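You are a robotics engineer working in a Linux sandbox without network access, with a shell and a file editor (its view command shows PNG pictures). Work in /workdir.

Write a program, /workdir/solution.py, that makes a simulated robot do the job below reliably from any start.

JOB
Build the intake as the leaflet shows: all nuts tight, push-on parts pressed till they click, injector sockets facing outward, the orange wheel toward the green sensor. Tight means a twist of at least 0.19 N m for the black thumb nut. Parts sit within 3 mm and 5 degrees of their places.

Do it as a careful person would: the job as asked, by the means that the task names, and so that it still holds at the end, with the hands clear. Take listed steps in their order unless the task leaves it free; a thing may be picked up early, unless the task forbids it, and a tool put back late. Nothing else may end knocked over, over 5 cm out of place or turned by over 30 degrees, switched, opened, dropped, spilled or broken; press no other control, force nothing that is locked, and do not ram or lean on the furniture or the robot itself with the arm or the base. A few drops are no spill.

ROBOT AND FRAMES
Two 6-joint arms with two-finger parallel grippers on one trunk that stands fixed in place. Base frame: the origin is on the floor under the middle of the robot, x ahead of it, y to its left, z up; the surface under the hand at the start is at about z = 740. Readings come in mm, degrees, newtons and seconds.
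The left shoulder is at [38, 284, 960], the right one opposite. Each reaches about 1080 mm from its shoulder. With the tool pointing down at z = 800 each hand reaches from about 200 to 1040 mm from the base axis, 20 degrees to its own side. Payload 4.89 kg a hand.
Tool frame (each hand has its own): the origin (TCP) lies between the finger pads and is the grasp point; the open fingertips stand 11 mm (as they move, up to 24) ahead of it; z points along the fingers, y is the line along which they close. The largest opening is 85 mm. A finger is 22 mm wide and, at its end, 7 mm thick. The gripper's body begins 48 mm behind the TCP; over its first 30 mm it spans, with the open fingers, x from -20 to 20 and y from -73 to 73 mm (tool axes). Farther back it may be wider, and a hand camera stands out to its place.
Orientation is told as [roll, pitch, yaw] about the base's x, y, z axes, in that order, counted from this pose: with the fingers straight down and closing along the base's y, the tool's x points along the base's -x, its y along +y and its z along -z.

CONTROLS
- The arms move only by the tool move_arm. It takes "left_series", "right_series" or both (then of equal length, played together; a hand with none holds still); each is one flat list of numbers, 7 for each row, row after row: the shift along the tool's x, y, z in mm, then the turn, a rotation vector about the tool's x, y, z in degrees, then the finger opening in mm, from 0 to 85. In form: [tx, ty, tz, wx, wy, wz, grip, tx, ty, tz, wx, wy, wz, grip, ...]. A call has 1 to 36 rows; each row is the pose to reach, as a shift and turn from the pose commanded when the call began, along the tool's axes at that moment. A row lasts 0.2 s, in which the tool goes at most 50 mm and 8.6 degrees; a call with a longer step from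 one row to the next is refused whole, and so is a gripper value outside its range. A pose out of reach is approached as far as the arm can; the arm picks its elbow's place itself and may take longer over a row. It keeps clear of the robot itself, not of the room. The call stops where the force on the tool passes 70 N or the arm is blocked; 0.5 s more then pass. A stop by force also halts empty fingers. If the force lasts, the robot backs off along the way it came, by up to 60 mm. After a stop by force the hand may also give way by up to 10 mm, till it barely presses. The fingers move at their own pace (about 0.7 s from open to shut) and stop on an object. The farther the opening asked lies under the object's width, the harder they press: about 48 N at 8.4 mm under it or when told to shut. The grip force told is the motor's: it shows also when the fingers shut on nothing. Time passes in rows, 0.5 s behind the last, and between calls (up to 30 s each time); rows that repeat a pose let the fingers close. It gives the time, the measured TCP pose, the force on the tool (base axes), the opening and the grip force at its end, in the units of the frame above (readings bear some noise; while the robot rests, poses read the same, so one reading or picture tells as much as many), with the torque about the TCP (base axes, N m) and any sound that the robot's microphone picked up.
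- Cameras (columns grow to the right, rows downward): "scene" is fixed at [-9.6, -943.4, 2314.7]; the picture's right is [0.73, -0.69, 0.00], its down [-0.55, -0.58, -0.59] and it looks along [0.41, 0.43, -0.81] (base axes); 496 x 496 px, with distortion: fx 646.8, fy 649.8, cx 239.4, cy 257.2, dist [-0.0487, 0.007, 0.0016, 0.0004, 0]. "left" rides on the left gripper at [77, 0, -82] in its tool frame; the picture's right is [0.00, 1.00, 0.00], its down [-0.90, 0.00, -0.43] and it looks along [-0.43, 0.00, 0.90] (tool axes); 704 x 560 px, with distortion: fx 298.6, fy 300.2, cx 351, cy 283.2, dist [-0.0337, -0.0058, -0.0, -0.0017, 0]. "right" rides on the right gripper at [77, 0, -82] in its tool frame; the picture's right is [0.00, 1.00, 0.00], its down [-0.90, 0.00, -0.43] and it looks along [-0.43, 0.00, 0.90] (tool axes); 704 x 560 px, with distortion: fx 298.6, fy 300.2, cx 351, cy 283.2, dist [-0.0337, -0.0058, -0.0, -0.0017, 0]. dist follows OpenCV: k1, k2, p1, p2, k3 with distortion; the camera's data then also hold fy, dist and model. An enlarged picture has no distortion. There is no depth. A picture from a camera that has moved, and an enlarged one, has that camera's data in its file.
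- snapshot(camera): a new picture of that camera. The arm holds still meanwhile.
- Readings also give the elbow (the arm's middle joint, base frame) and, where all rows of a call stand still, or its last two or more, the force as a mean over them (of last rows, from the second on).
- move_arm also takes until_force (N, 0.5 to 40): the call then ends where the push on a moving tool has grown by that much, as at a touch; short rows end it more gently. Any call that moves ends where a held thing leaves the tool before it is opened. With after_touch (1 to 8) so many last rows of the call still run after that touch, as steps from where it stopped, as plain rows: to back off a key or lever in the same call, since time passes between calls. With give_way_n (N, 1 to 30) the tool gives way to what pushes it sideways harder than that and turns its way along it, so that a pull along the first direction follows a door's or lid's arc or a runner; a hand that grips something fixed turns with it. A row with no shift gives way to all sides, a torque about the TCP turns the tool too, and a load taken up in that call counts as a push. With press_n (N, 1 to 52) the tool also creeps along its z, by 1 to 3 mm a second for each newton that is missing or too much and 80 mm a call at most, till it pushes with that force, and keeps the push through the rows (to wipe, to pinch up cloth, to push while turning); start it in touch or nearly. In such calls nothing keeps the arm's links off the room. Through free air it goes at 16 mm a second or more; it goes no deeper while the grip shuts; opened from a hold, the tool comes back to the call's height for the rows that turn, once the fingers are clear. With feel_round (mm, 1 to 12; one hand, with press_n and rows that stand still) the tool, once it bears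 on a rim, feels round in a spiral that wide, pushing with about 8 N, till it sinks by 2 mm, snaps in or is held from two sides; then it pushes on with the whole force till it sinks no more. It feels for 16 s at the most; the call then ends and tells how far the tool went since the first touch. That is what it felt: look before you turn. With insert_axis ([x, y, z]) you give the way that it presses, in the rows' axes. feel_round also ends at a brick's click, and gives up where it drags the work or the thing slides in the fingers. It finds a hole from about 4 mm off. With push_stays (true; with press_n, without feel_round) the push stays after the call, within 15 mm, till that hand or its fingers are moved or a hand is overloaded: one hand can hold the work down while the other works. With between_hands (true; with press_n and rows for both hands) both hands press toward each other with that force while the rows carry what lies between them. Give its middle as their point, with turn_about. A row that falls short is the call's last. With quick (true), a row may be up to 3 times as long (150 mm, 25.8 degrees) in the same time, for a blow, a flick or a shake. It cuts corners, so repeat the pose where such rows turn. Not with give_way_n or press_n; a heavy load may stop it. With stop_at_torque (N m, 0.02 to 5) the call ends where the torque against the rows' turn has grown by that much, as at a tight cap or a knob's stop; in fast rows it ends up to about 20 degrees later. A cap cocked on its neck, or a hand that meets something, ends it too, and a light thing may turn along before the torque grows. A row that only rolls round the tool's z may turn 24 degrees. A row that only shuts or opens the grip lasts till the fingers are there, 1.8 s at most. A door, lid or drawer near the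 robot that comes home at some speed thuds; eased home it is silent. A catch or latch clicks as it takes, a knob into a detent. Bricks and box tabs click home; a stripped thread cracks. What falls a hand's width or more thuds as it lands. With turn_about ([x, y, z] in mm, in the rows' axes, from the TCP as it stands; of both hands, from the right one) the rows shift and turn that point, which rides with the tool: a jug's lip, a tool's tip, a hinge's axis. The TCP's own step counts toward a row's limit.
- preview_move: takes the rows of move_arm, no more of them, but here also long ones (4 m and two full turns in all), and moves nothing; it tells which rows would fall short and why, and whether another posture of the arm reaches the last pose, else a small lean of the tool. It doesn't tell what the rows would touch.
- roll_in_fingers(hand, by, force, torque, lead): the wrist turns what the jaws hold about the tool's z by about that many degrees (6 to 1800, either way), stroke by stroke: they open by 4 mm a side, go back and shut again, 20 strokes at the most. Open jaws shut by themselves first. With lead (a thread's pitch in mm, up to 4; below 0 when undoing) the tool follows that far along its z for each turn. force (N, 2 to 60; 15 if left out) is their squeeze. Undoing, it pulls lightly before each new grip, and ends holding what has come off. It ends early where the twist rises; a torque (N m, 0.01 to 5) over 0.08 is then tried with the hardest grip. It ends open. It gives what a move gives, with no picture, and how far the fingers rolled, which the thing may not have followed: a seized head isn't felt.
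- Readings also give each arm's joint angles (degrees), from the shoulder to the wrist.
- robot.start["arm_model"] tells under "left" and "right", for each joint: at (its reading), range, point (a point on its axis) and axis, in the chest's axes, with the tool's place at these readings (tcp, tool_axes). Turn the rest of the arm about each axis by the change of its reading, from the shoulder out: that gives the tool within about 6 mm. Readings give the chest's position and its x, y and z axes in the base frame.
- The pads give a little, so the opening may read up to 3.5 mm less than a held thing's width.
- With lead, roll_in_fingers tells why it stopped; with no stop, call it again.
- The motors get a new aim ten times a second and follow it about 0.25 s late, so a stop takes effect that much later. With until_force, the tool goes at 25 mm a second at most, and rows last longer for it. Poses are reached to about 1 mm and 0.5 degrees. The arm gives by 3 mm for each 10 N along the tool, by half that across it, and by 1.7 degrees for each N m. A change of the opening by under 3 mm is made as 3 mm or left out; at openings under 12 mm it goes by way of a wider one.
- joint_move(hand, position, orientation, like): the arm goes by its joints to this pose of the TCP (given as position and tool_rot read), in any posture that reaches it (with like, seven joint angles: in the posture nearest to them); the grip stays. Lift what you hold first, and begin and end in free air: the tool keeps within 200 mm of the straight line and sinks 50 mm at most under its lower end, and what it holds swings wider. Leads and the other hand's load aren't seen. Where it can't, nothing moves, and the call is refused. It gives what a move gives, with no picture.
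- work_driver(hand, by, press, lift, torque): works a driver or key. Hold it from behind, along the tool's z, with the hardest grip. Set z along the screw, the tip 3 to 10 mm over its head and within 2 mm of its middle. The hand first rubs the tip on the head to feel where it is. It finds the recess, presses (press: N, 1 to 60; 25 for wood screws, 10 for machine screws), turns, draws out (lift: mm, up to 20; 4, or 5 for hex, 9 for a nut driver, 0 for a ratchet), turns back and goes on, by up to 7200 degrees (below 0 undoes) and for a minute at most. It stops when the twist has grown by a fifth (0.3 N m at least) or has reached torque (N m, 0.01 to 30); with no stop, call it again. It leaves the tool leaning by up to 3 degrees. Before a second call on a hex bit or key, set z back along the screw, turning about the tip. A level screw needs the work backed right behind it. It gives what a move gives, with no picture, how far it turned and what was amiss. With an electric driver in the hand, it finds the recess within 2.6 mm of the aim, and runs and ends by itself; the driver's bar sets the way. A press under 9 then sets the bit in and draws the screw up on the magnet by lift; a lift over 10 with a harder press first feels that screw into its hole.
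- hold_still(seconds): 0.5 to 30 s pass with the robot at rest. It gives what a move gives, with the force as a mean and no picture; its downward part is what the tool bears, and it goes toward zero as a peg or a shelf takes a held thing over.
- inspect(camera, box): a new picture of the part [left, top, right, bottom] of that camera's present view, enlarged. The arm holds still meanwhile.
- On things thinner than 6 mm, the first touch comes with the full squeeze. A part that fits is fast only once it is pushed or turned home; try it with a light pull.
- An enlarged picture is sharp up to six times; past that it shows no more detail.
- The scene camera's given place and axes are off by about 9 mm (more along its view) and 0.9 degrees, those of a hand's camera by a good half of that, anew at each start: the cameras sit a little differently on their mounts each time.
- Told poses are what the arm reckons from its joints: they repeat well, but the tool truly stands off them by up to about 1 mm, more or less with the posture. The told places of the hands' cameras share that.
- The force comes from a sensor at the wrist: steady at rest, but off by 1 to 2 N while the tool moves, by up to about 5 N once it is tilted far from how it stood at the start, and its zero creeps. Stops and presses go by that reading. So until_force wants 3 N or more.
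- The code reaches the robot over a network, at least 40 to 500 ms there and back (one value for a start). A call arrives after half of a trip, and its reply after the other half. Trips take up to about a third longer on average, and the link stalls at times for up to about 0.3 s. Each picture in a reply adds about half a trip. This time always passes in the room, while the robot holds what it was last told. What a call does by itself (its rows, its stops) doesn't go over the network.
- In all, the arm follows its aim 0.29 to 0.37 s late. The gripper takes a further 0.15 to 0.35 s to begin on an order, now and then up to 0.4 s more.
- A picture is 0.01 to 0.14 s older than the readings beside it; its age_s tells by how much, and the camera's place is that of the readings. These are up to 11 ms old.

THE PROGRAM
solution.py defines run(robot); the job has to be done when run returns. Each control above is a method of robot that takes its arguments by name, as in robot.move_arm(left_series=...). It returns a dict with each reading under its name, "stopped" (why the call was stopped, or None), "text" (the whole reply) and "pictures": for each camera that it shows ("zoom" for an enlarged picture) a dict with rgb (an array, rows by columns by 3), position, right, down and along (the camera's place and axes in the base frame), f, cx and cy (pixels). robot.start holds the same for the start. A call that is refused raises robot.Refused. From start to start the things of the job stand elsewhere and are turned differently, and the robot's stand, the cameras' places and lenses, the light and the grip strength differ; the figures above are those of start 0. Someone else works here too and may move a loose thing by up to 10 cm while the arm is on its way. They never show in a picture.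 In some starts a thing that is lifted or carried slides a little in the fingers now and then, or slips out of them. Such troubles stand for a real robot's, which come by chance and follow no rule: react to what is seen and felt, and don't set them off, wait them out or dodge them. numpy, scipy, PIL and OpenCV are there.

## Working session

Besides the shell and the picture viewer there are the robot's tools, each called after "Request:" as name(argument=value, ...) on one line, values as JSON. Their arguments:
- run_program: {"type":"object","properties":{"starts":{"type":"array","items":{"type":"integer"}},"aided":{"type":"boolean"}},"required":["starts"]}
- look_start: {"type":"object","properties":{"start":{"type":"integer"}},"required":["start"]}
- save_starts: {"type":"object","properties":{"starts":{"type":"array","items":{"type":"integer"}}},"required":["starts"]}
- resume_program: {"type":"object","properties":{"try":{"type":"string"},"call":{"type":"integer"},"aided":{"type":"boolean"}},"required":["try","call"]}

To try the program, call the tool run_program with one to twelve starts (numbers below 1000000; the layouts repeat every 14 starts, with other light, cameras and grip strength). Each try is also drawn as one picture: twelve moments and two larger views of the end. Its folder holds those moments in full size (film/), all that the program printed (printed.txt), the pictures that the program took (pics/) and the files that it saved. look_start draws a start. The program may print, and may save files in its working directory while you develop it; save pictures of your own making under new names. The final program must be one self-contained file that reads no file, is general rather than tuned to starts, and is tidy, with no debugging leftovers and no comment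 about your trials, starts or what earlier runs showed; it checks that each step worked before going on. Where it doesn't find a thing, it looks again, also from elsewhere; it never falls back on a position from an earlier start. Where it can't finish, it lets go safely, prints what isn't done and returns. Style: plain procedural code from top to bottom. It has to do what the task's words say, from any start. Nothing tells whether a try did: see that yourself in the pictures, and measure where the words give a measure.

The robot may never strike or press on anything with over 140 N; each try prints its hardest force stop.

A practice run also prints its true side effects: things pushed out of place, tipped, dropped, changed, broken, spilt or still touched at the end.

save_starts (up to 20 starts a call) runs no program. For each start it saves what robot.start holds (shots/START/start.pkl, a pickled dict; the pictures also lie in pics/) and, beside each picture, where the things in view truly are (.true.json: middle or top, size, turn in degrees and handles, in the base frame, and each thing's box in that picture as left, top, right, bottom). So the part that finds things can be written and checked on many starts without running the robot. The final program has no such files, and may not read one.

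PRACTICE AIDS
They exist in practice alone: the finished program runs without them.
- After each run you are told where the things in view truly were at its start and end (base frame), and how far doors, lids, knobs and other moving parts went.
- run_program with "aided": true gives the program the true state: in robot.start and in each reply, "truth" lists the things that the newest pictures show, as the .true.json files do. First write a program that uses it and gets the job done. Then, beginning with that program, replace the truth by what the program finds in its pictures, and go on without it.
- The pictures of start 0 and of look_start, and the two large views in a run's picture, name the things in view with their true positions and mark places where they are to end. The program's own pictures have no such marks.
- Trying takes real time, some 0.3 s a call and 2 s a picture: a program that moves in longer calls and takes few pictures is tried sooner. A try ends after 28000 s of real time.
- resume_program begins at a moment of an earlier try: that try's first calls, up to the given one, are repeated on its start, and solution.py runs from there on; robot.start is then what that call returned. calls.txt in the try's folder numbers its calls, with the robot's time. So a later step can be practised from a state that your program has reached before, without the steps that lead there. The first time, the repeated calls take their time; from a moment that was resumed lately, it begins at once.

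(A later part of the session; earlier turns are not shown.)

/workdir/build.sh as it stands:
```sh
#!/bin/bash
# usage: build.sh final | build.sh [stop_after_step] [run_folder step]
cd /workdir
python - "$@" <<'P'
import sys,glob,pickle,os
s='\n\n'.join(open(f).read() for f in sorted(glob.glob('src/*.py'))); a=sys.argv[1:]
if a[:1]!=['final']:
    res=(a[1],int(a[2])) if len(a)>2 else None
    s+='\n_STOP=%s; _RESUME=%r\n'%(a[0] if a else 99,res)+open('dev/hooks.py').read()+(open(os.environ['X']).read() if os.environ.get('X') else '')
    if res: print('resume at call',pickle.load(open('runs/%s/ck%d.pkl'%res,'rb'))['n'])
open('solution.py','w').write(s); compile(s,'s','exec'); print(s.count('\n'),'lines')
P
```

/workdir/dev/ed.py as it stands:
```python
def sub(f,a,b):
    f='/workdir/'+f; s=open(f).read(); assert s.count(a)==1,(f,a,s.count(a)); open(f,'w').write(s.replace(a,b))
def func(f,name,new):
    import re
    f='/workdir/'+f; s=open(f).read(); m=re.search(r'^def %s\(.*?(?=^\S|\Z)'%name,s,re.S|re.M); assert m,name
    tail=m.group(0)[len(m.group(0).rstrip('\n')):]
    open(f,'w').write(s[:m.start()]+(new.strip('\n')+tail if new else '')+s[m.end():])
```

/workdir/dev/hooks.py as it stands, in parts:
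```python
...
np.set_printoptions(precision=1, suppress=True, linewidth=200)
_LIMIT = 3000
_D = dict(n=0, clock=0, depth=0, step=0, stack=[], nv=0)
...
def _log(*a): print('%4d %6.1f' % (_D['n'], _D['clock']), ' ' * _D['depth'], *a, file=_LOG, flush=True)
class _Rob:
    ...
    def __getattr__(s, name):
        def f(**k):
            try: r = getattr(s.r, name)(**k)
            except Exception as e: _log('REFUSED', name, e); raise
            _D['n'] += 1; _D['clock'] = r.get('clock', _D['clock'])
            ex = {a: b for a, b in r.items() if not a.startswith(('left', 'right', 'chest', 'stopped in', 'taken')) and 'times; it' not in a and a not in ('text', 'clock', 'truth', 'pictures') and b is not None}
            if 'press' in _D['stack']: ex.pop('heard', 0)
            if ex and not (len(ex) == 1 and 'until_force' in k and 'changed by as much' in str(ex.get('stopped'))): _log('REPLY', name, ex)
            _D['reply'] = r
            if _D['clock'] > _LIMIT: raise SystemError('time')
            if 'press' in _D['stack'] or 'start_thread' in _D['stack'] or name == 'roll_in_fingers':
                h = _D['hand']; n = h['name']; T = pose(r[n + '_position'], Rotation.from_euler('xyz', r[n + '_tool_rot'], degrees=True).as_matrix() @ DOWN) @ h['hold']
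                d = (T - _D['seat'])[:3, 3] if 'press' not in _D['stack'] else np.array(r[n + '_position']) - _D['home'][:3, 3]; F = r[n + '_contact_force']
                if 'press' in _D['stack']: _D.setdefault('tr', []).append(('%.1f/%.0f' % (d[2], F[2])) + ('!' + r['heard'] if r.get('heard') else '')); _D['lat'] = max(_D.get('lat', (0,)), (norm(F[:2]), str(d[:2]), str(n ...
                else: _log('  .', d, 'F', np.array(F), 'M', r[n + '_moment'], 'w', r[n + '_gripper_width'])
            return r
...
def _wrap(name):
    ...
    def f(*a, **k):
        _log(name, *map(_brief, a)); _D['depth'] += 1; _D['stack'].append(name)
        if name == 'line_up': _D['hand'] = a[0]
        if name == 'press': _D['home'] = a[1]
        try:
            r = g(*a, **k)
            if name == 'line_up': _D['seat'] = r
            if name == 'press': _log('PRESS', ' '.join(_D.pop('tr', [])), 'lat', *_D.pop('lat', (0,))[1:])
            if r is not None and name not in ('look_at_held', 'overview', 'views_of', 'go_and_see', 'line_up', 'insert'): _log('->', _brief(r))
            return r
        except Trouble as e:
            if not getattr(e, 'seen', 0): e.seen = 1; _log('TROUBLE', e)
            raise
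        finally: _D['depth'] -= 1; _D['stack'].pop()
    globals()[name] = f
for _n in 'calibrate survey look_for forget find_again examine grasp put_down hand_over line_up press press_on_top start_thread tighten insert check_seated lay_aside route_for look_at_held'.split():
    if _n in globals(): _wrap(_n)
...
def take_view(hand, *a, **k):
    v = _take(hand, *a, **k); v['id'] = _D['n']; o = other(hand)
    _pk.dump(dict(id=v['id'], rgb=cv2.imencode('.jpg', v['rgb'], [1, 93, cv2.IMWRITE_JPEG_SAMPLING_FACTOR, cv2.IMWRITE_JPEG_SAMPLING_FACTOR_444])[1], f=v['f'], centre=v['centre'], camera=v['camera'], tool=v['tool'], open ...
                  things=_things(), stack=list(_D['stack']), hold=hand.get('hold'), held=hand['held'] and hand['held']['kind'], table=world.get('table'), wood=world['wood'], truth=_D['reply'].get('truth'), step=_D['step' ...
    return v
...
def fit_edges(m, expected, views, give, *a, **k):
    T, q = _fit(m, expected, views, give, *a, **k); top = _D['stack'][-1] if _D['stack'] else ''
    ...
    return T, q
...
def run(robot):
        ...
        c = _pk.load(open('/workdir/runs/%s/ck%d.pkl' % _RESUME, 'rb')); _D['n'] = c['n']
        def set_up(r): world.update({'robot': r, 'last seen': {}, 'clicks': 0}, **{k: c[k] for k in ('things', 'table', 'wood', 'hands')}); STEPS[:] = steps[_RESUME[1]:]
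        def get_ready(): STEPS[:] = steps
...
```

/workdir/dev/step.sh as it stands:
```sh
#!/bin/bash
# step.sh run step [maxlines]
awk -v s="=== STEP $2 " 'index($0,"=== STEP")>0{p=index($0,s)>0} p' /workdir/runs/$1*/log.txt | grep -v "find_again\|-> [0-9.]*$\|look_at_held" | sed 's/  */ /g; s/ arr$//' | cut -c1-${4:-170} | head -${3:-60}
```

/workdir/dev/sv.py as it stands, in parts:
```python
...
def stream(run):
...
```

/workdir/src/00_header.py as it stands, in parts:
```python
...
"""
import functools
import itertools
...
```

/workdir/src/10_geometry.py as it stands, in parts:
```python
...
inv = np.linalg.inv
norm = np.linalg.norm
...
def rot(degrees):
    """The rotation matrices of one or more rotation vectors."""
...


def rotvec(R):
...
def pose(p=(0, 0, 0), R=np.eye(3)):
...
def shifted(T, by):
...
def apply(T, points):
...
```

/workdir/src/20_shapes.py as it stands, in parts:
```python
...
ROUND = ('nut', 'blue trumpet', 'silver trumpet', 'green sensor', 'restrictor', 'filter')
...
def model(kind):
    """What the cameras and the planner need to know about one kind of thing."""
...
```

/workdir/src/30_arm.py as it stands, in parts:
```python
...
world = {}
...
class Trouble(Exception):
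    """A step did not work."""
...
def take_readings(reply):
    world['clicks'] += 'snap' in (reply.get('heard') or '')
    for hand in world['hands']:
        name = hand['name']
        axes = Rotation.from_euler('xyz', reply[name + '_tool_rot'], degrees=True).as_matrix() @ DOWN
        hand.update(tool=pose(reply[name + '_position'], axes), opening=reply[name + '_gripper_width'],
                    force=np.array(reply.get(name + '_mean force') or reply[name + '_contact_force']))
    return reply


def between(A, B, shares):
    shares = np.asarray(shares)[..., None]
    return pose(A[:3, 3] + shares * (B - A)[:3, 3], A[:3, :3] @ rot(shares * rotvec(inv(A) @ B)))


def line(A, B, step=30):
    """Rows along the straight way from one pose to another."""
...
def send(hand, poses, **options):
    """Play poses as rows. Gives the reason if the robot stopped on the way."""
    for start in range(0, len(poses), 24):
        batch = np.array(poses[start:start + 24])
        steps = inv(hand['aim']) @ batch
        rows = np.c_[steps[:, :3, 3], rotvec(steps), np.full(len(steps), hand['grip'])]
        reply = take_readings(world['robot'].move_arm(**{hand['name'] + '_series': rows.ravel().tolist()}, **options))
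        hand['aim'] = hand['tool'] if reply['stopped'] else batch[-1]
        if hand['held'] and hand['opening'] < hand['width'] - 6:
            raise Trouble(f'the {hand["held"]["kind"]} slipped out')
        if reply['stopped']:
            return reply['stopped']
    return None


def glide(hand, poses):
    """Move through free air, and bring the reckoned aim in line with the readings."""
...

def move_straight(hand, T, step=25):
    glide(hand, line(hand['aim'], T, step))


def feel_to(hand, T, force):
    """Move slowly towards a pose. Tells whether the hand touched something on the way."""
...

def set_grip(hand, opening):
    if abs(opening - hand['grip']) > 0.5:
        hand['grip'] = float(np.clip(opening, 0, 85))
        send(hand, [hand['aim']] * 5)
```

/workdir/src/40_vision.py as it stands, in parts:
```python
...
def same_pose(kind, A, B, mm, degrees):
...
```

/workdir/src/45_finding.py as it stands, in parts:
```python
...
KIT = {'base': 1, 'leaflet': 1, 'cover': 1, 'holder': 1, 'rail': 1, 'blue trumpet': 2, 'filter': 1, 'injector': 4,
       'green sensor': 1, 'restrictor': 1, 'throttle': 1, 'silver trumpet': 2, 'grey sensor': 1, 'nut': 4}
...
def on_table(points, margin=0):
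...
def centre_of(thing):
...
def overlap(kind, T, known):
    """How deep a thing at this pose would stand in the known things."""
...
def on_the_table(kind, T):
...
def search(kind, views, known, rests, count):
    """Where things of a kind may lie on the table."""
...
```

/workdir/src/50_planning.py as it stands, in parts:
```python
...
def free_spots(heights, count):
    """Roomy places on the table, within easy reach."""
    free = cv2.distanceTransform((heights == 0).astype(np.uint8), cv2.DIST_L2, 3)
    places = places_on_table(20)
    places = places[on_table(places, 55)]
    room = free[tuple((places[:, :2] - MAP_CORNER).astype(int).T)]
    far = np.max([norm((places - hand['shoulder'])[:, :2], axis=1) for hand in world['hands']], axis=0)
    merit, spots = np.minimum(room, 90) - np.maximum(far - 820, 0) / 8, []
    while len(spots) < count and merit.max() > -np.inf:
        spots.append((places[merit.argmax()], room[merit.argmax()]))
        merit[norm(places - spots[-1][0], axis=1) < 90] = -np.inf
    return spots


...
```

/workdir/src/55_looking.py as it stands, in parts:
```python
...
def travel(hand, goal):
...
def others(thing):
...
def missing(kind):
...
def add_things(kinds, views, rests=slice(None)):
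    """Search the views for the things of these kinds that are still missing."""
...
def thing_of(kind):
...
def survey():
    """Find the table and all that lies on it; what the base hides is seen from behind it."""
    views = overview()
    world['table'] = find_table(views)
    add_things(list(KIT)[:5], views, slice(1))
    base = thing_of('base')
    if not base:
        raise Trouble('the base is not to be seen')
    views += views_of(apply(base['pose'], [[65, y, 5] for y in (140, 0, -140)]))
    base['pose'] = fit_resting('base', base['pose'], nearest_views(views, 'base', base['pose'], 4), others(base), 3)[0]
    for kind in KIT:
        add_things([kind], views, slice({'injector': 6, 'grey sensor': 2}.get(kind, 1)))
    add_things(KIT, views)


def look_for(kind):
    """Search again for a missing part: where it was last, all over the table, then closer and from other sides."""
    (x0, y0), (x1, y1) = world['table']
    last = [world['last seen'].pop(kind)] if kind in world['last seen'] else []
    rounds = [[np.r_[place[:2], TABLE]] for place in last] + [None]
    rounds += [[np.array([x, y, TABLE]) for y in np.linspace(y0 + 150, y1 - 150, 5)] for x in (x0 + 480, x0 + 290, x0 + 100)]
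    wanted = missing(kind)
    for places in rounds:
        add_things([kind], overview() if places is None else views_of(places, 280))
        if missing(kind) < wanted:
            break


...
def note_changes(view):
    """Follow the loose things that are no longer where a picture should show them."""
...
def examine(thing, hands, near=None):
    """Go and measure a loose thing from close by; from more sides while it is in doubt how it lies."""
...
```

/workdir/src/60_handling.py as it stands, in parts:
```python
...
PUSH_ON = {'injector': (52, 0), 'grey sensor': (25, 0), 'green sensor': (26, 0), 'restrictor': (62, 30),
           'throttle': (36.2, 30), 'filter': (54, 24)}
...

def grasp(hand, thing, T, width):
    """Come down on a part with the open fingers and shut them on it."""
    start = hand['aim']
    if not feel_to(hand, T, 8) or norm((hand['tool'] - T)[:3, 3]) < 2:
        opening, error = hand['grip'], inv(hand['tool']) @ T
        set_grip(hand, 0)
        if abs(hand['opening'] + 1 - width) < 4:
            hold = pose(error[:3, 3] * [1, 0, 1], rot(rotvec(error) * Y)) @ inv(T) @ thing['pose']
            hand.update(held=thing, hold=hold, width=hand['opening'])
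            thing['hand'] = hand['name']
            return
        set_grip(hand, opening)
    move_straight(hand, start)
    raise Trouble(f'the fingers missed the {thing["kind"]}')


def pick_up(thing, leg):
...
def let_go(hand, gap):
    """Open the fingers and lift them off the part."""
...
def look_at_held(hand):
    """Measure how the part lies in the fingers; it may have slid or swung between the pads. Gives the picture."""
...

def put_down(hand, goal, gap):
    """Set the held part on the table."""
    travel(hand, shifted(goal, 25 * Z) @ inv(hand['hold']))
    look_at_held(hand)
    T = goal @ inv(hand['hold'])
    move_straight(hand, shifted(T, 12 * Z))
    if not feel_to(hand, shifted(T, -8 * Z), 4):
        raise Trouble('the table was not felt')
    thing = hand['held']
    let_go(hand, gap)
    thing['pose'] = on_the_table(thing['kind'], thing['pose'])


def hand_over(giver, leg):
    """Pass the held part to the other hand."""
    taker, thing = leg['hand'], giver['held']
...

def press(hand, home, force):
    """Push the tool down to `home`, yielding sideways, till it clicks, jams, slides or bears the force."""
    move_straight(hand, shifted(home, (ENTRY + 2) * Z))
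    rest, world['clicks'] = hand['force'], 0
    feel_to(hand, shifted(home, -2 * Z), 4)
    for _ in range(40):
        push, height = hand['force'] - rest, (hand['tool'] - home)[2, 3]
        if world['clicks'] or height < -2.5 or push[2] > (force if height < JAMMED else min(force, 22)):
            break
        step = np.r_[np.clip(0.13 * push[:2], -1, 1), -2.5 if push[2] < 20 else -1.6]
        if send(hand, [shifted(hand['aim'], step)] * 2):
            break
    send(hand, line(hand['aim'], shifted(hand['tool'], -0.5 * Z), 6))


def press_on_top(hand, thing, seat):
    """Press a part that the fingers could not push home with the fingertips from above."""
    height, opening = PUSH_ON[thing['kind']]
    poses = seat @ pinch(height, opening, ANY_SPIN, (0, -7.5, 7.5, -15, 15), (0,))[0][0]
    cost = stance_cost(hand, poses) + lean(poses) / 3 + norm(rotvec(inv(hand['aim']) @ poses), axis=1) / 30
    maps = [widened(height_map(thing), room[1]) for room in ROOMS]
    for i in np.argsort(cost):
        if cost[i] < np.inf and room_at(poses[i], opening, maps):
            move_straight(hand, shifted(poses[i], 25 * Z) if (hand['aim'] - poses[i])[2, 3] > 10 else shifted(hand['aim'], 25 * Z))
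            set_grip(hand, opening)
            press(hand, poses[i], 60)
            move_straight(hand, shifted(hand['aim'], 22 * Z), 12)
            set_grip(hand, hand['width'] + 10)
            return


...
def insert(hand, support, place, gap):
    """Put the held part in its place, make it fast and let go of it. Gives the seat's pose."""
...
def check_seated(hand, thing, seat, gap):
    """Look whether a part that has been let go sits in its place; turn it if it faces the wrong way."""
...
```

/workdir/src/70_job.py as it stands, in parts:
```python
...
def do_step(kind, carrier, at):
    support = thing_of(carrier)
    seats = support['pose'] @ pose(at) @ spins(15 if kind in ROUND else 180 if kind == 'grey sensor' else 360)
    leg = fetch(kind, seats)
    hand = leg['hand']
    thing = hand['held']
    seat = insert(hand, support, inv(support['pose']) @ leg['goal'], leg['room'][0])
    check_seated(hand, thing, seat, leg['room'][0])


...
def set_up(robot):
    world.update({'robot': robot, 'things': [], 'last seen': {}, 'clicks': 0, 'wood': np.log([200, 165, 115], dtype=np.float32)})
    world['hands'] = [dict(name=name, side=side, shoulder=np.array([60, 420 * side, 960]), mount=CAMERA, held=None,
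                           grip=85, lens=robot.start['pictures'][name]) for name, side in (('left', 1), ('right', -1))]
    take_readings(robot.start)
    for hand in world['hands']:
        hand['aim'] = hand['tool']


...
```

View /workdir/v/a.png

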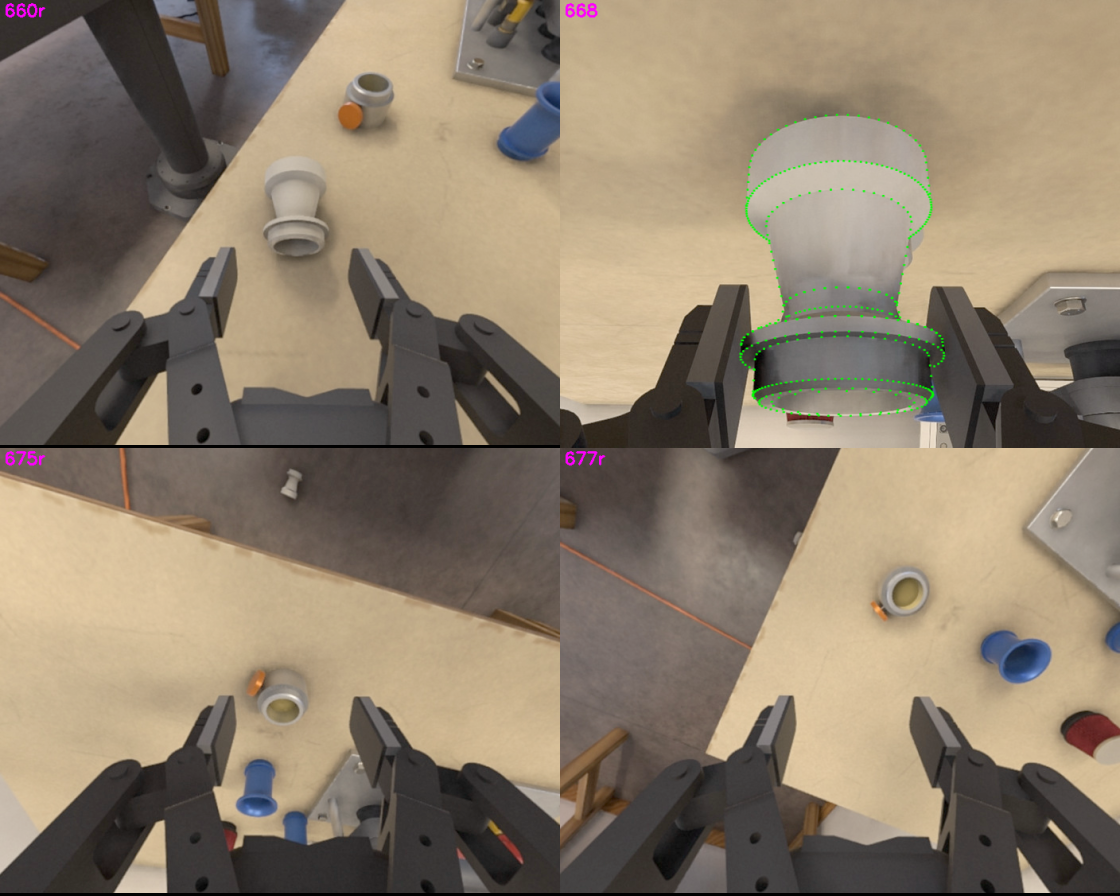

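```bash
cd /workdir && cat > /tmp/a.py <<'E'
import sys; sys.argv=['x']
exec(open('/workdir/dev/sv.py').read().split("if __name__")[0])
V,F=stream('016_start23')
for i in sorted(V):
    if i<45 or 640<i<680:
        v=V[i]; print(i,v['stack'][-1:],[(t['kind'],centre_of(t).round().tolist()) for t in v['things'] if t['kind'] in('throttle','restrictor')], v['tool'][:3,3].round())
print(V[660]['table'])
E
python /tmp/a.py | tail -32; grep -n "throttle" runs/016_start23/log.txt | head -12 | cut -c1-200; python dev/sv.py 016_start23 660k 675k
```

```text
2 ['calibrate'] [] [ 514.  221. 1090.]
4 ['calibrate'] [] [ 514.  221. 1090.]
6 ['calibrate'] [] [ 630. -211. 1031.]
8 ['calibrate'] [] [ 630. -211. 1031.]
11 ['survey'] [] [ 519.  130. 1049.]
13 ['survey'] [] [ 780.  130. 1050.]
15 ['survey'] [] [ 799.  480. 1050.]
17 ['survey'] [] [ 520.  480. 1048.]
20 ['survey'] [] [ 519. -129. 1049.]
22 ['survey'] [] [ 780. -130. 1050.]
24 ['survey'] [] [ 800. -480. 1050.]
26 ['survey'] [] [ 519. -480. 1051.]
29 ['survey'] [] [918. 232. 892.]
31 ['survey'] [] [899. 124. 873.]
34 ['survey'] [] [ 916. -170.  891.]
38 ['examine'] [('restrictor', [625.0, -430.0, 764.0])] [554. 297. 832.]
39 ['examine'] [('restrictor', [625.0, -430.0, 764.0])] [554. 297. 832.]
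643 ['look_at_held'] [('restrictor', [625.0, -430.0, 764.0])] [855. -52. 882.]
657 ['check_seated'] [('restrictor', [625.0, -430.0, 764.0])] [856. -52. 917.]
660 ['examine'] [('restrictor', [625.0, -430.0, 764.0])] [ 655. -496.  811.]
661 ['examine'] [('restrictor', [625.0, -430.0, 764.0])] [ 655. -496.  811.]
668 ['look_at_held'] [('restrictor', [631.0, -428.0, 764.0])] [ 599. -275.  823.]
675 ['examine'] [('restrictor', [605.0, -275.0, 771.0])] [ 596. -277.  865.]
677 ['look_for'] [] [ 635. -326.  937.]
[[ 545. -615.]
 [1230.  675.]]
18:  34   78.7   search throttle [29, 31, 34] 4 0.68@641,-270/0 0.61@638,-267/0 0.25@1229,-96/0 -0.74@1186,-200/0
22:  34   78.7   search throttle [29, 31, 34] 5 0.49@1219,-89/90 0.46@1220,-90/90 -0.30@1034,-141/180 -0.47@1026,-148/89 -0.58@1085,-167/180
965: 897 1731.9  === STEP 10 throttle cpu 218
966: 897 1731.9  look_for throttle
976: 914 1765.5   search throttle [910, 912, 914] 5 0.86@659,-267/0 0.69@660,-268/180 0.44@1027,221/89 -0.26@1028,221/88 -0.27@1031,221/92
977: 914 1765.5  route_for throttle[ 659. -267.  758.] arr
980: 915 1780.6  examine throttle[ 659. -267.  758.] (right) [ 659.3 -262.6  768.9]l7
982: 918 1783.8   find_again throttle[ 659. -267.  758.] (dict) 18
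983: 918 1783.8    search throttle [918] 6 1.23@663,-269/0 1.22@665,-269/0 1.14@660,-266/0 1.11@659,-263/0 0.46@672,-262/180
986: 921 1789.3   find_again throttle[ 663. -269.  758.] (dict,dict) 18
987: 921 1789.3    search throttle [918, 921] 6 0.81@663,-269/0 0.80@663,-269/0 0.72@660,-262/0 0.64@662,-259/0 0.39@662,-269/180
991: 925 1798.6   find_again throttle[ 663. -269.  758.] (dict,dict,dict) 18
```

View /workdir/v/a.png

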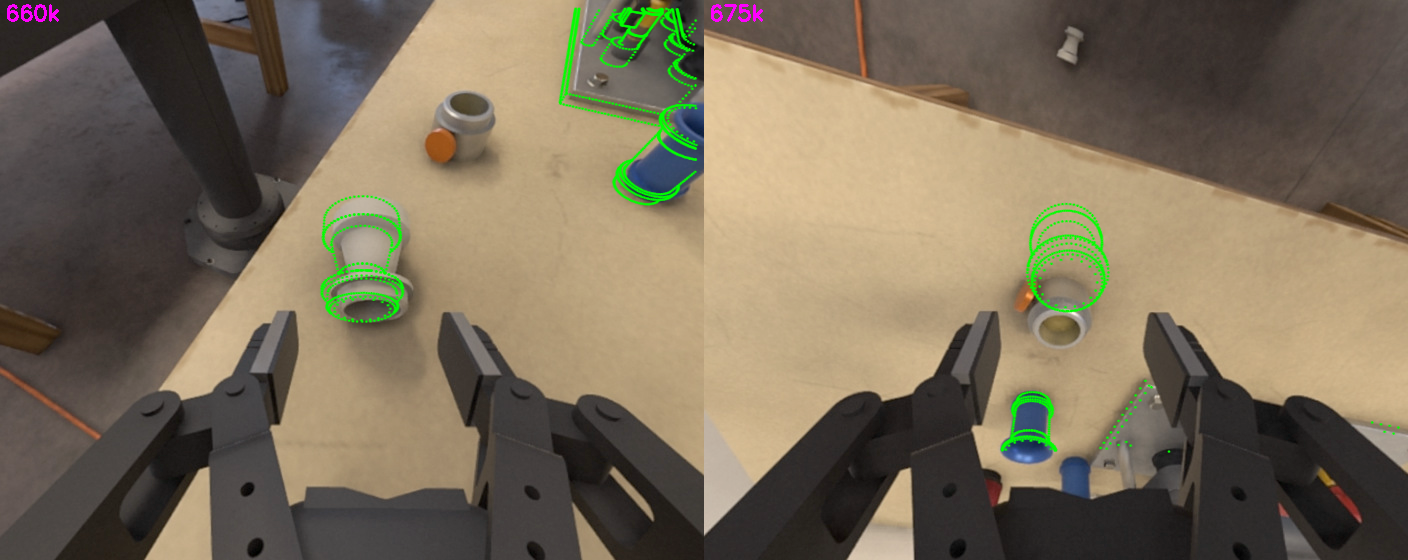

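```bash
cd /workdir
for s in 14 17 18 19 20; do echo "## $s"; dev/step.sh 015_start$s 18 30 220 | grep -v "route_for\|search\|stops so far" | head -24; done; dev/step.sh 016_start32 11 40 200 | head -30; ls runs | tail -20
```

```text
## 14
1671 4516.7 === STEP 18 filter cpu 501
1671 4516.7 -> leg[right w48 (6, 4, 0) last=True cost4.3]
1672 4521.2 examine filter[ 877. -568. 767.] (right) [ 876.9 -568. 801.1]l0
1676 4528.6 fit filter v [1676] q0.82 [ 0. -0. -0.] [ 0. -0. 0.1]
1676 4528.6 fit filter v [1676] q0.82 [-0. -0. -0.] [ 0. -0. 0.1]
1676 4528.6 -> leg[right w48 (6, 4, 0) last=True cost4.3]
1677 4531.9 grasp right filter[ 878. -568. 767.] [ 878.2 -568. 801.1]l0 48.00
1681 4541.1 TROUBLE the fingers missed the filter
1681 4541.1 === STEP 18 filter cpu 502
1681 4541.1 -> leg[right w48 (6, 4, 0) last=True cost4.3]
1681 4541.1 examine filter[ 878. -568. 767.] (right) [ 878.2 -568. 801.1]l0
1684 4543.1 fit filter v [1684] q0.81 [-0. 0. -0.] [-0. -0. 0.9]
1684 4543.1 fit filter v [1684] q0.82 [ 0. -0. -0.] [-0. -0. 0.8]
1684 4543.1 -> leg[right w48 (6, 4, 0) last=True cost4.3]
1685 4546.5 grasp right filter[ 879. -568. 767.] [ 878.7 -567.5 801.1]l0 48.00
1689 4555.2 TROUBLE the fingers missed the filter
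1689 4555.2 === STEP 18 filter cpu 503
1689 4555.2 -> leg[right w48 (6, 4, 0) last=True cost4.3]
1689 4555.2 examine filter[ 879. -568. 767.] (right) [ 878.7 -567.5 801.1]l0
1692 4557.2 fit filter v [1692] q0.81 [ 0. 0. -0.] [-0. -0. 0.7]
1692 4557.2 fit filter v [1692] q0.83 [-0. -0. -0.] [ 0. -0. 0.9]
## 17
 935 2556.5 === STEP 18 filter cpu 181
 935 2556.5 -> leg[right w48 (6, 4, 0) last=True cost4.1]
 936 2559.2 examine filter[ 859. -536. 767.] (right) [ 858.6 -536.1 801.1]l0
 939 2563.9 fit filter v [939] q0.66 [0. 0. 0.] [-0. -0. 0.2]
 939 2563.9 fit filter v [939] q0.67 [ 0. -0. -0.] [-0. -0. 0.1]
 939 2563.9 -> leg[right w48 (6, 4, 0) last=True cost4.1]
 940 2567.3 grasp right filter[ 859. -536. 767.] [ 859.4 -536. 801.1]l0 48.00
 944 2576.4 TROUBLE the fingers missed the filter
 944 2576.4 === STEP 18 filter cpu 183
 944 2576.4 -> leg[right w48 (6, 4, 0) last=True cost4.1]
 944 2576.4 examine filter[ 859. -536. 767.] (right) [ 859.4 -536. 801.1]l0
 947 2578.4 fit filter v [947] q0.67 [ 0. -0. 0.] [-0. -0. -0.2]
 947 2578.4 fit filter v [947] q0.67 [ 0. -0. 0.] [-0. -0. -0.1]
 947 2578.4 -> leg[right w48 (6, 4, 0) last=True cost4.1]
 948 2581.8 grasp right filter[ 860. -536. 767.] [ 859.5 -535.6 801.1]l0 48.00
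 952 2590.9 TROUBLE the fingers missed the filter
 952 2590.9 === STEP 18 filter cpu 184
 952 2590.9 -> leg[right w48 (6, 4, 0) last=True cost4.1]
 952 2590.9 examine filter[ 860. -536. 767.] (right) [ 859.5 -535.6 801.1]l0
 955 2593.0 fit filter v [955] q0.67 [ 0. -0. 0.] [-0. -0. -0.1]
 955 2593.0 fit filter v [955] q0.67 [0. 0. 0.] [-0. -0. 0.]
## 18
 598 1829.4 === STEP 18 filter cpu 147
 598 1829.4 -> leg[right w48 (6, 4, 0) last=True cost3.8]
 599 1832.4 examine filter[ 691. -327. 767.] (right) [ 691.3 -327.1 801.1]l0
 602 1836.5 fit filter v [602] q0.83 [ 0. -0. 0.] [-0. -0. -0.1]
 602 1836.5 fit filter v [602] q0.83 [ 0. -0. 0.] [-0. -0. -0.1]
 602 1836.5 -> leg[right w48 (6, 4, 0) last=True cost3.8]
 603 1840.1 grasp right filter[ 692. -329. 767.] [ 692. -328.8 801.1]l0 48.00
 607 1849.5 TROUBLE the fingers missed the filter
 607 1849.5 === STEP 18 filter cpu 149
 607 1849.5 -> leg[right w48 (6, 4, 0) last=True cost3.8]
 607 1849.5 examine filter[ 692. -329. 767.] (right) [ 692. -328.8 801.1]l0
 610 1851.7 fit filter v [610] q0.83 [-0. -0. 0.] [-0. -0. 0.]
 610 1851.7 fit filter v [610] q0.83 [-0. -0. 0.] [-0. -0. -0.]
 610 1851.7 -> leg[right w48 (6, 4, 0) last=True cost3.8]
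 611 1855.4 grasp right filter[ 692. -329. 767.] [ 691.6 -328.6 801.1]l0 48.00
 615 1864.8 TROUBLE the fingers missed the filter
 615 1864.8 === STEP 18 filter cpu 150
 615 1864.8 -> leg[right w48 (6, 4, 0) last=True cost3.8]
 615 1864.8 examine filter[ 692. -329. 767.] (right) [ 691.6 -328.6 801.1]l0
 618 1866.8 fit filter v [618] q0.82 [-0. 0. 0.] [-0. -0. 0.2]
 618 1866.8 fit filter v [618] q0.82 [ 0. -0. 0.] [-0. -0. 0.2]
## 19
 614 1815.2 === STEP 18 filter cpu 146
 614 1815.2 -> leg[left w48 (6, 4, 0) last=True cost4.8]
 615 1818.0 examine filter[ 762. -148. 767.] (left) [ 761.9 -148.2 801.1]l0
 618 1821.8 fit filter v [618] q0.83 [-0. -0. -0.] [-0. -0. 0.]
 618 1821.8 fit filter v [618] q0.83 [ 0. -0. -0.] [-0. -0. 0.1]
 618 1821.8 -> leg[left w48 (6, 4, 0) last=True cost4.8]
 619 1825.2 grasp left filter[ 762. -147. 767.] [ 762. -147. 801.1]l0 48.00
 623 1834.2 TROUBLE the fingers missed the filter
 623 1834.2 === STEP 18 filter cpu 147
 623 1834.2 -> leg[left w48 (6, 4, 0) last=True cost4.8]
 623 1834.2 examine filter[ 762. -147. 767.] (left) [ 762. -147. 801.1]l0
 626 1836.3 fit filter v [626] q0.81 [-0. 0. -0.] [-0. -0. 0.1]
 626 1836.3 fit filter v [626] q0.81 [-0. 0. -0.] [-0. -0. 0.2]
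 626 1836.3 -> leg[left w48 (6, 4, 0) last=True cost4.8]
 627 1839.8 grasp left filter[ 762. -148. 767.] [ 761.7 -147.5 801.1]l0 48.00
 631 1848.7 TROUBLE the fingers missed the filter
 631 1848.7 === STEP 18 filter cpu 149
 631 1848.7 -> leg[left w48 (6, 4, 0) last=True cost4.8]
 631 1848.7 examine filter[ 762. -148. 767.] (left) [ 761.7 -147.5 801.1]l0
 634 1850.8 fit filter v [634] q0.82 [-0. -0. -0.] [-0. -0. -0.]
 634 1850.8 fit filter v [634] q0.83 [-0. 0. -0.] [-0. -0. 0.]
## 20
 598 1772.1 === STEP 18 filter cpu 141
 598 1772.1 -> leg[right w48 (6, 4, 0) last=True cost3.9]
 599 1774.7 examine filter[ 662. -483. 767.] (right) [ 661.5 -482.9 801.1]l0
 602 1778.9 fit filter v [602] q0.68 [-0. 0. 0.] [0. 0. 0.2]
 602 1778.9 fit filter v [602] q0.68 [ 0. -0. 0.] [0. 0. 0.2]
 602 1778.9 -> leg[right w48 (6, 4, 0) last=True cost3.9]
 603 1782.0 grasp right filter[ 663. -482. 767.] [ 663.5 -482.5 801.1]l0 48.00
 607 1790.7 TROUBLE the fingers missed the filter
 607 1790.7 === STEP 18 filter cpu 142
 607 1790.7 -> leg[right w48 (6, 4, 0) last=True cost3.9]
 607 1790.7 examine filter[ 663. -482. 767.] (right) [ 663.5 -482.5 801.1]l0
 610 1792.7 fit filter v [610] q0.67 [-0. -0. 0.] [ 0. 0. -0.1]
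 610 1792.7 fit filter v [610] q0.67 [-0. 0. 0.] [ 0. 0. -0.1]
 610 1792.7 -> leg[right w48 (6, 4, 0) last=True cost3.9]
 611 1795.8 grasp right filter[ 663. -482. 767.] [ 663.2 -482.5 801.1]l0 48.00
 615 1804.4 TROUBLE the fingers missed the filter
 615 1804.4 === STEP 18 filter cpu 143
 615 1804.4 -> leg[right w48 (6, 4, 0) last=True cost3.9]
 615 1804.4 examine filter[ 663. -482. 767.] (right) [ 663.2 -482.5 801.1]l0
 618 1806.4 fit filter v [618] q0.70 [0. 0. 0.] [ 0. 0. -0.]
 618 1806.4 fit filter v [618] q0.70 [-0. -0. 0.] [ 0. 0. -0.]
008_start7
009_start0
009_start10
009_start11
009_start12
009_start13
009_start8
009_start9
010_start0
011_start0
012_start0
013_start0
014_start0
015_start14
015_start17
015_start18
015_start19
015_start20
016_start23
016_start32
```

```bash
cd /workdir && cat dev/ed.py && free -m && cat > /tmp/e.py <<'E'
import sys; sys.path.insert(0,'dev')
from ed import *
A,H,L,J='src/30_arm.py','src/60_handling.py','src/55_looking.py','src/70_job.py'
sub(A,"""opening=reply[name + '_gripper_width'],
                    force=""","""opening=reply[name + '_gripper_width'],
                    squeeze=reply[name + '_grip_force'], force=""")
sub(A,"def between(",'''def has_lost(hand):
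    return hand['held'] is not None and (hand['opening'] < hand['width'] - 8 or hand['squeeze'] < 5)


def between(''')
sub(A,"if hand['held'] and hand['opening'] < hand['width'] - 6:","if has_lost(hand):")
sub(H,"if hand['held'] and hand['opening'] < hand['width'] - 6:","if has_lost(hand):")
func(A,'move_straight','''def move_straight(hand, T, step=20):
    try:
        glide(hand, line(hand['aim'], T, step))
    except Trouble as trouble:
        if 'left the tool' not in str(trouble):
            raise
        glide(hand, line(hand['aim'], T, step))
''')
func(H,'grasp','''def grasp(hand, thing, T, width):
    """Come down on a part with the open fingers and shut them on it; gently on the soft filter."""
    start, soft = hand['aim'], thing['kind'] == 'filter'
    if feel_down(hand, T, 8) < 2:
        opening, error = hand['grip'], inv(hand['tool']) @ T
        set_grip(hand, width - 9 if soft else 0)
        felt = hand['opening'] + 4 * soft
        if abs(felt + 1 - width) < 4 and hand['squeeze'] > 8:
            hold = pose(error[:3, 3] * [1, 0, 1], rot(rotvec(error) * Y)) @ inv(T) @ thing['pose']
            hand.update(held=thing, hold=hold, width=felt)
            thing['hand'] = hand['name']
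            return
        set_grip(hand, opening)
    move_straight(hand, start)
    raise Trouble(f'the fingers missed the {thing["kind"]}')
''')
sub(A,"def set_grip(",'''def feel_down(hand, T, force):
    """Move slowly towards a pose till a touch holds the hand up. Gives the way that is left."""
    left = np.inf
    while feel_to(hand, T, force):
        before, left = left, norm((hand['tool'] - T)[:3, 3])
        if left < 2 or left > before - 1.5:
            return left
    return 0


def set_grip(''')
func(H,'put_down','''def put_down(hand, goal, gap):
    """Set the held part on the table."""
    thing = hand['held']
    travel(hand, shifted(goal, 45 * Z) @ inv(hand['hold']))
    note_changes(take_view(hand))
    look_at_held(hand)
    T = goal @ inv(hand['hold'])
    move_straight(hand, shifted(T, 40 * Z))
    if abs(feel_down(hand, shifted(T, -8 * Z), 4) - 8) > 5:
        world['bad spots'].append(goal[:3, 3])
        move_straight(hand, shifted(T, 45 * Z), 12)
        raise Trouble('the table was not felt where it should be')
    let_go(hand, gap)
    thing['pose'] = on_the_table(thing['kind'], thing['pose'])
''')
sub(J,"'last seen': {}, 'clicks': 0,","'last seen': {}, 'bad spots': [], 'clicks': 0,\n                 ")
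sub('dev/hooks.py',"'last seen': {}, 'clicks': 0}","'last seen': {}, 'bad spots': [], 'clicks': 0}")
P='src/50_planning.py'
sub(P,"""    merit, spots = np.minimum(room, 90) - np.maximum(far - 820, 0) / 8, []
""","""    merit, spots = np.minimum(room, 90) - np.maximum(far - 820, 0) / 8 + 15 * on_table(places, 110), []
    for spot in world['bad spots']:
        merit[norm(places - spot, axis=1) < 70] -= 100
""")
sub(H,"def press(hand, home, force):","def press(hand, home, force, give=2.5):")
sub(H,"height < -2.5 or","height < -give or")
sub(H,"press(hand, poses[i], 60)","press(hand, poses[i], 60, 9)")
func(H,'check_seated','''def check_seated(hand, thing, seat):
    """Look whether a part that has been let go sits in its place."""
    kind, m = thing['kind'], model(thing['kind'])
    view = take_view(hand, apply(seat, m['centre']), m['radius'] + 18)
    spin = 8 if kind in PUSH_ON and kind not in ROUND else 0.4
    thing['pose'], quality = fit_edges(m, seat, [view], (0.5, 0.5, 3, 1, 1, spin), others(thing), count=4000)
    if quality < 0.35 or not same_pose(kind, thing['pose'], seat, 2.8, 4.5):
        raise Trouble(f'the {kind} does not sit right')
    thing.update(pose=shifted(thing['pose'], (seat - thing['pose'])[2, 3] * Z) if kind == 'cover' else seat, loose=False)
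''')
sub(J,"check_seated(hand, thing, seat, leg['room'][0])","check_seated(hand, thing, seat)")
sub(L,'''    add_things(KIT, views)
''','''    add_things(KIT, views)
    for kind in filter(missing, KIT):
        check_doubtful(kind, views)
    for kind in filter(missing, KIT):
        look_for(kind)


def check_doubtful(kind, views):
    """Have a close look at what might be a missing thing."""
    for merit, T in search(kind, views, others(None), model(kind)['rests'], 5)[:3]:
        if missing(kind) and merit > 0.4 and overlap(kind, T, others(None)) < 5:
            world['things'].append(dict(kind=kind, pose=T, loose=True))
            with contextlib.suppress(Trouble):
                examine(world['things'][-1], world['hands'])
''')
sub('src/00_header.py',"import functools","import contextlib\nimport functools")
K='dev/hooks.py'
sub(K,"'stopped in', 'taken')","'stopped in', 'taken', 'stops so far')")
sub(K,"            _D['reply'] = r\n","""            _D['reply'] = r
            if 'left the tool' in str(r.get('stopped')):
                n = 'left' if 'left hand' in r['stopped'] else 'right'; b = thing_of('base')['pose'][:3, 3]
                _log('SLIP', n, 'at', np.array(r[n + '_position']), 'rel base', np.array(r[n + '_position']) - b, 'pick', _D.get('pick'), 'w', r[n + '_gripper_width'], r[n + '_grip_force'], r.get('heard'), _D['stack'][-2:])
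""")
sub(K,"        if name == 'press': _D['home'] = a[1]\n","        if name == 'press': _D['home'] = a[1]\n        if name == 'grasp': _D['pick'] = (a[1]['kind'], a[2][:3, 3].round().tolist(), _D['clock'])\n")
sub(K,"look_for forget","look_for check_doubtful forget")
sub(K,"_LIMIT = 3000","_LIMIT = 2900")
E
python /tmp/e.py && ./build.sh 99 && grep -h "left the tool" runs/01[345]*/log.txt | cut -c1-200 | head
```

```text
def sub(f,a,b):
    f='/workdir/'+f; s=open(f).read(); assert s.count(a)==1,(f,a,s.count(a)); open(f,'w').write(s.replace(a,b))
def func(f,name,new):
    import re
    f='/workdir/'+f; s=open(f).read(); m=re.search(r'^def %s\(.*?(?=^\S|\Z)'%name,s,re.S|re.M); assert m,name
    tail=m.group(0)[len(m.group(0).rstrip('\n')):]
    open(f,'w').write(s[:m.start()]+(new.strip('\n')+tail if new else '')+s[m.end():])
               total        used        free      shared  buff/cache   available
Mem:            3984         321        3590          13         302        3663
Swap:              0           0           0
1844 lines
  42  115.4   REPLY move_arm {'stopped': 'stopped in row 4 (left hand): the held thing left the tool; the commanded pose is now the measured one', "left joints allow a turn about the tool's z of": [17
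 506 1118.1    REPLY move_arm {'stopped': 'stopped in row 5 (right hand): the held thing left the tool; the commanded pose is now the measured one'}
 182  430.5    REPLY move_arm {'stopped': 'stopped in row 12 (right hand): the held thing left the tool; the commanded pose is now the measured one'}
 561 1305.9    REPLY move_arm {'stopped': 'stopped in row 5 (left hand): the held thing left the tool; the commanded pose is now the measured one'}
 765 2007.5    REPLY move_arm {'stopped': 'stopped in row 6 (left hand): the held thing left the tool; the commanded pose is now the measured one'}
 959 2683.2   REPLY move_arm {'stopped': 'stopped in row 15 (right hand): the held thing left the tool; the commanded pose is now the measured one', 'heard': 'thud'}
```

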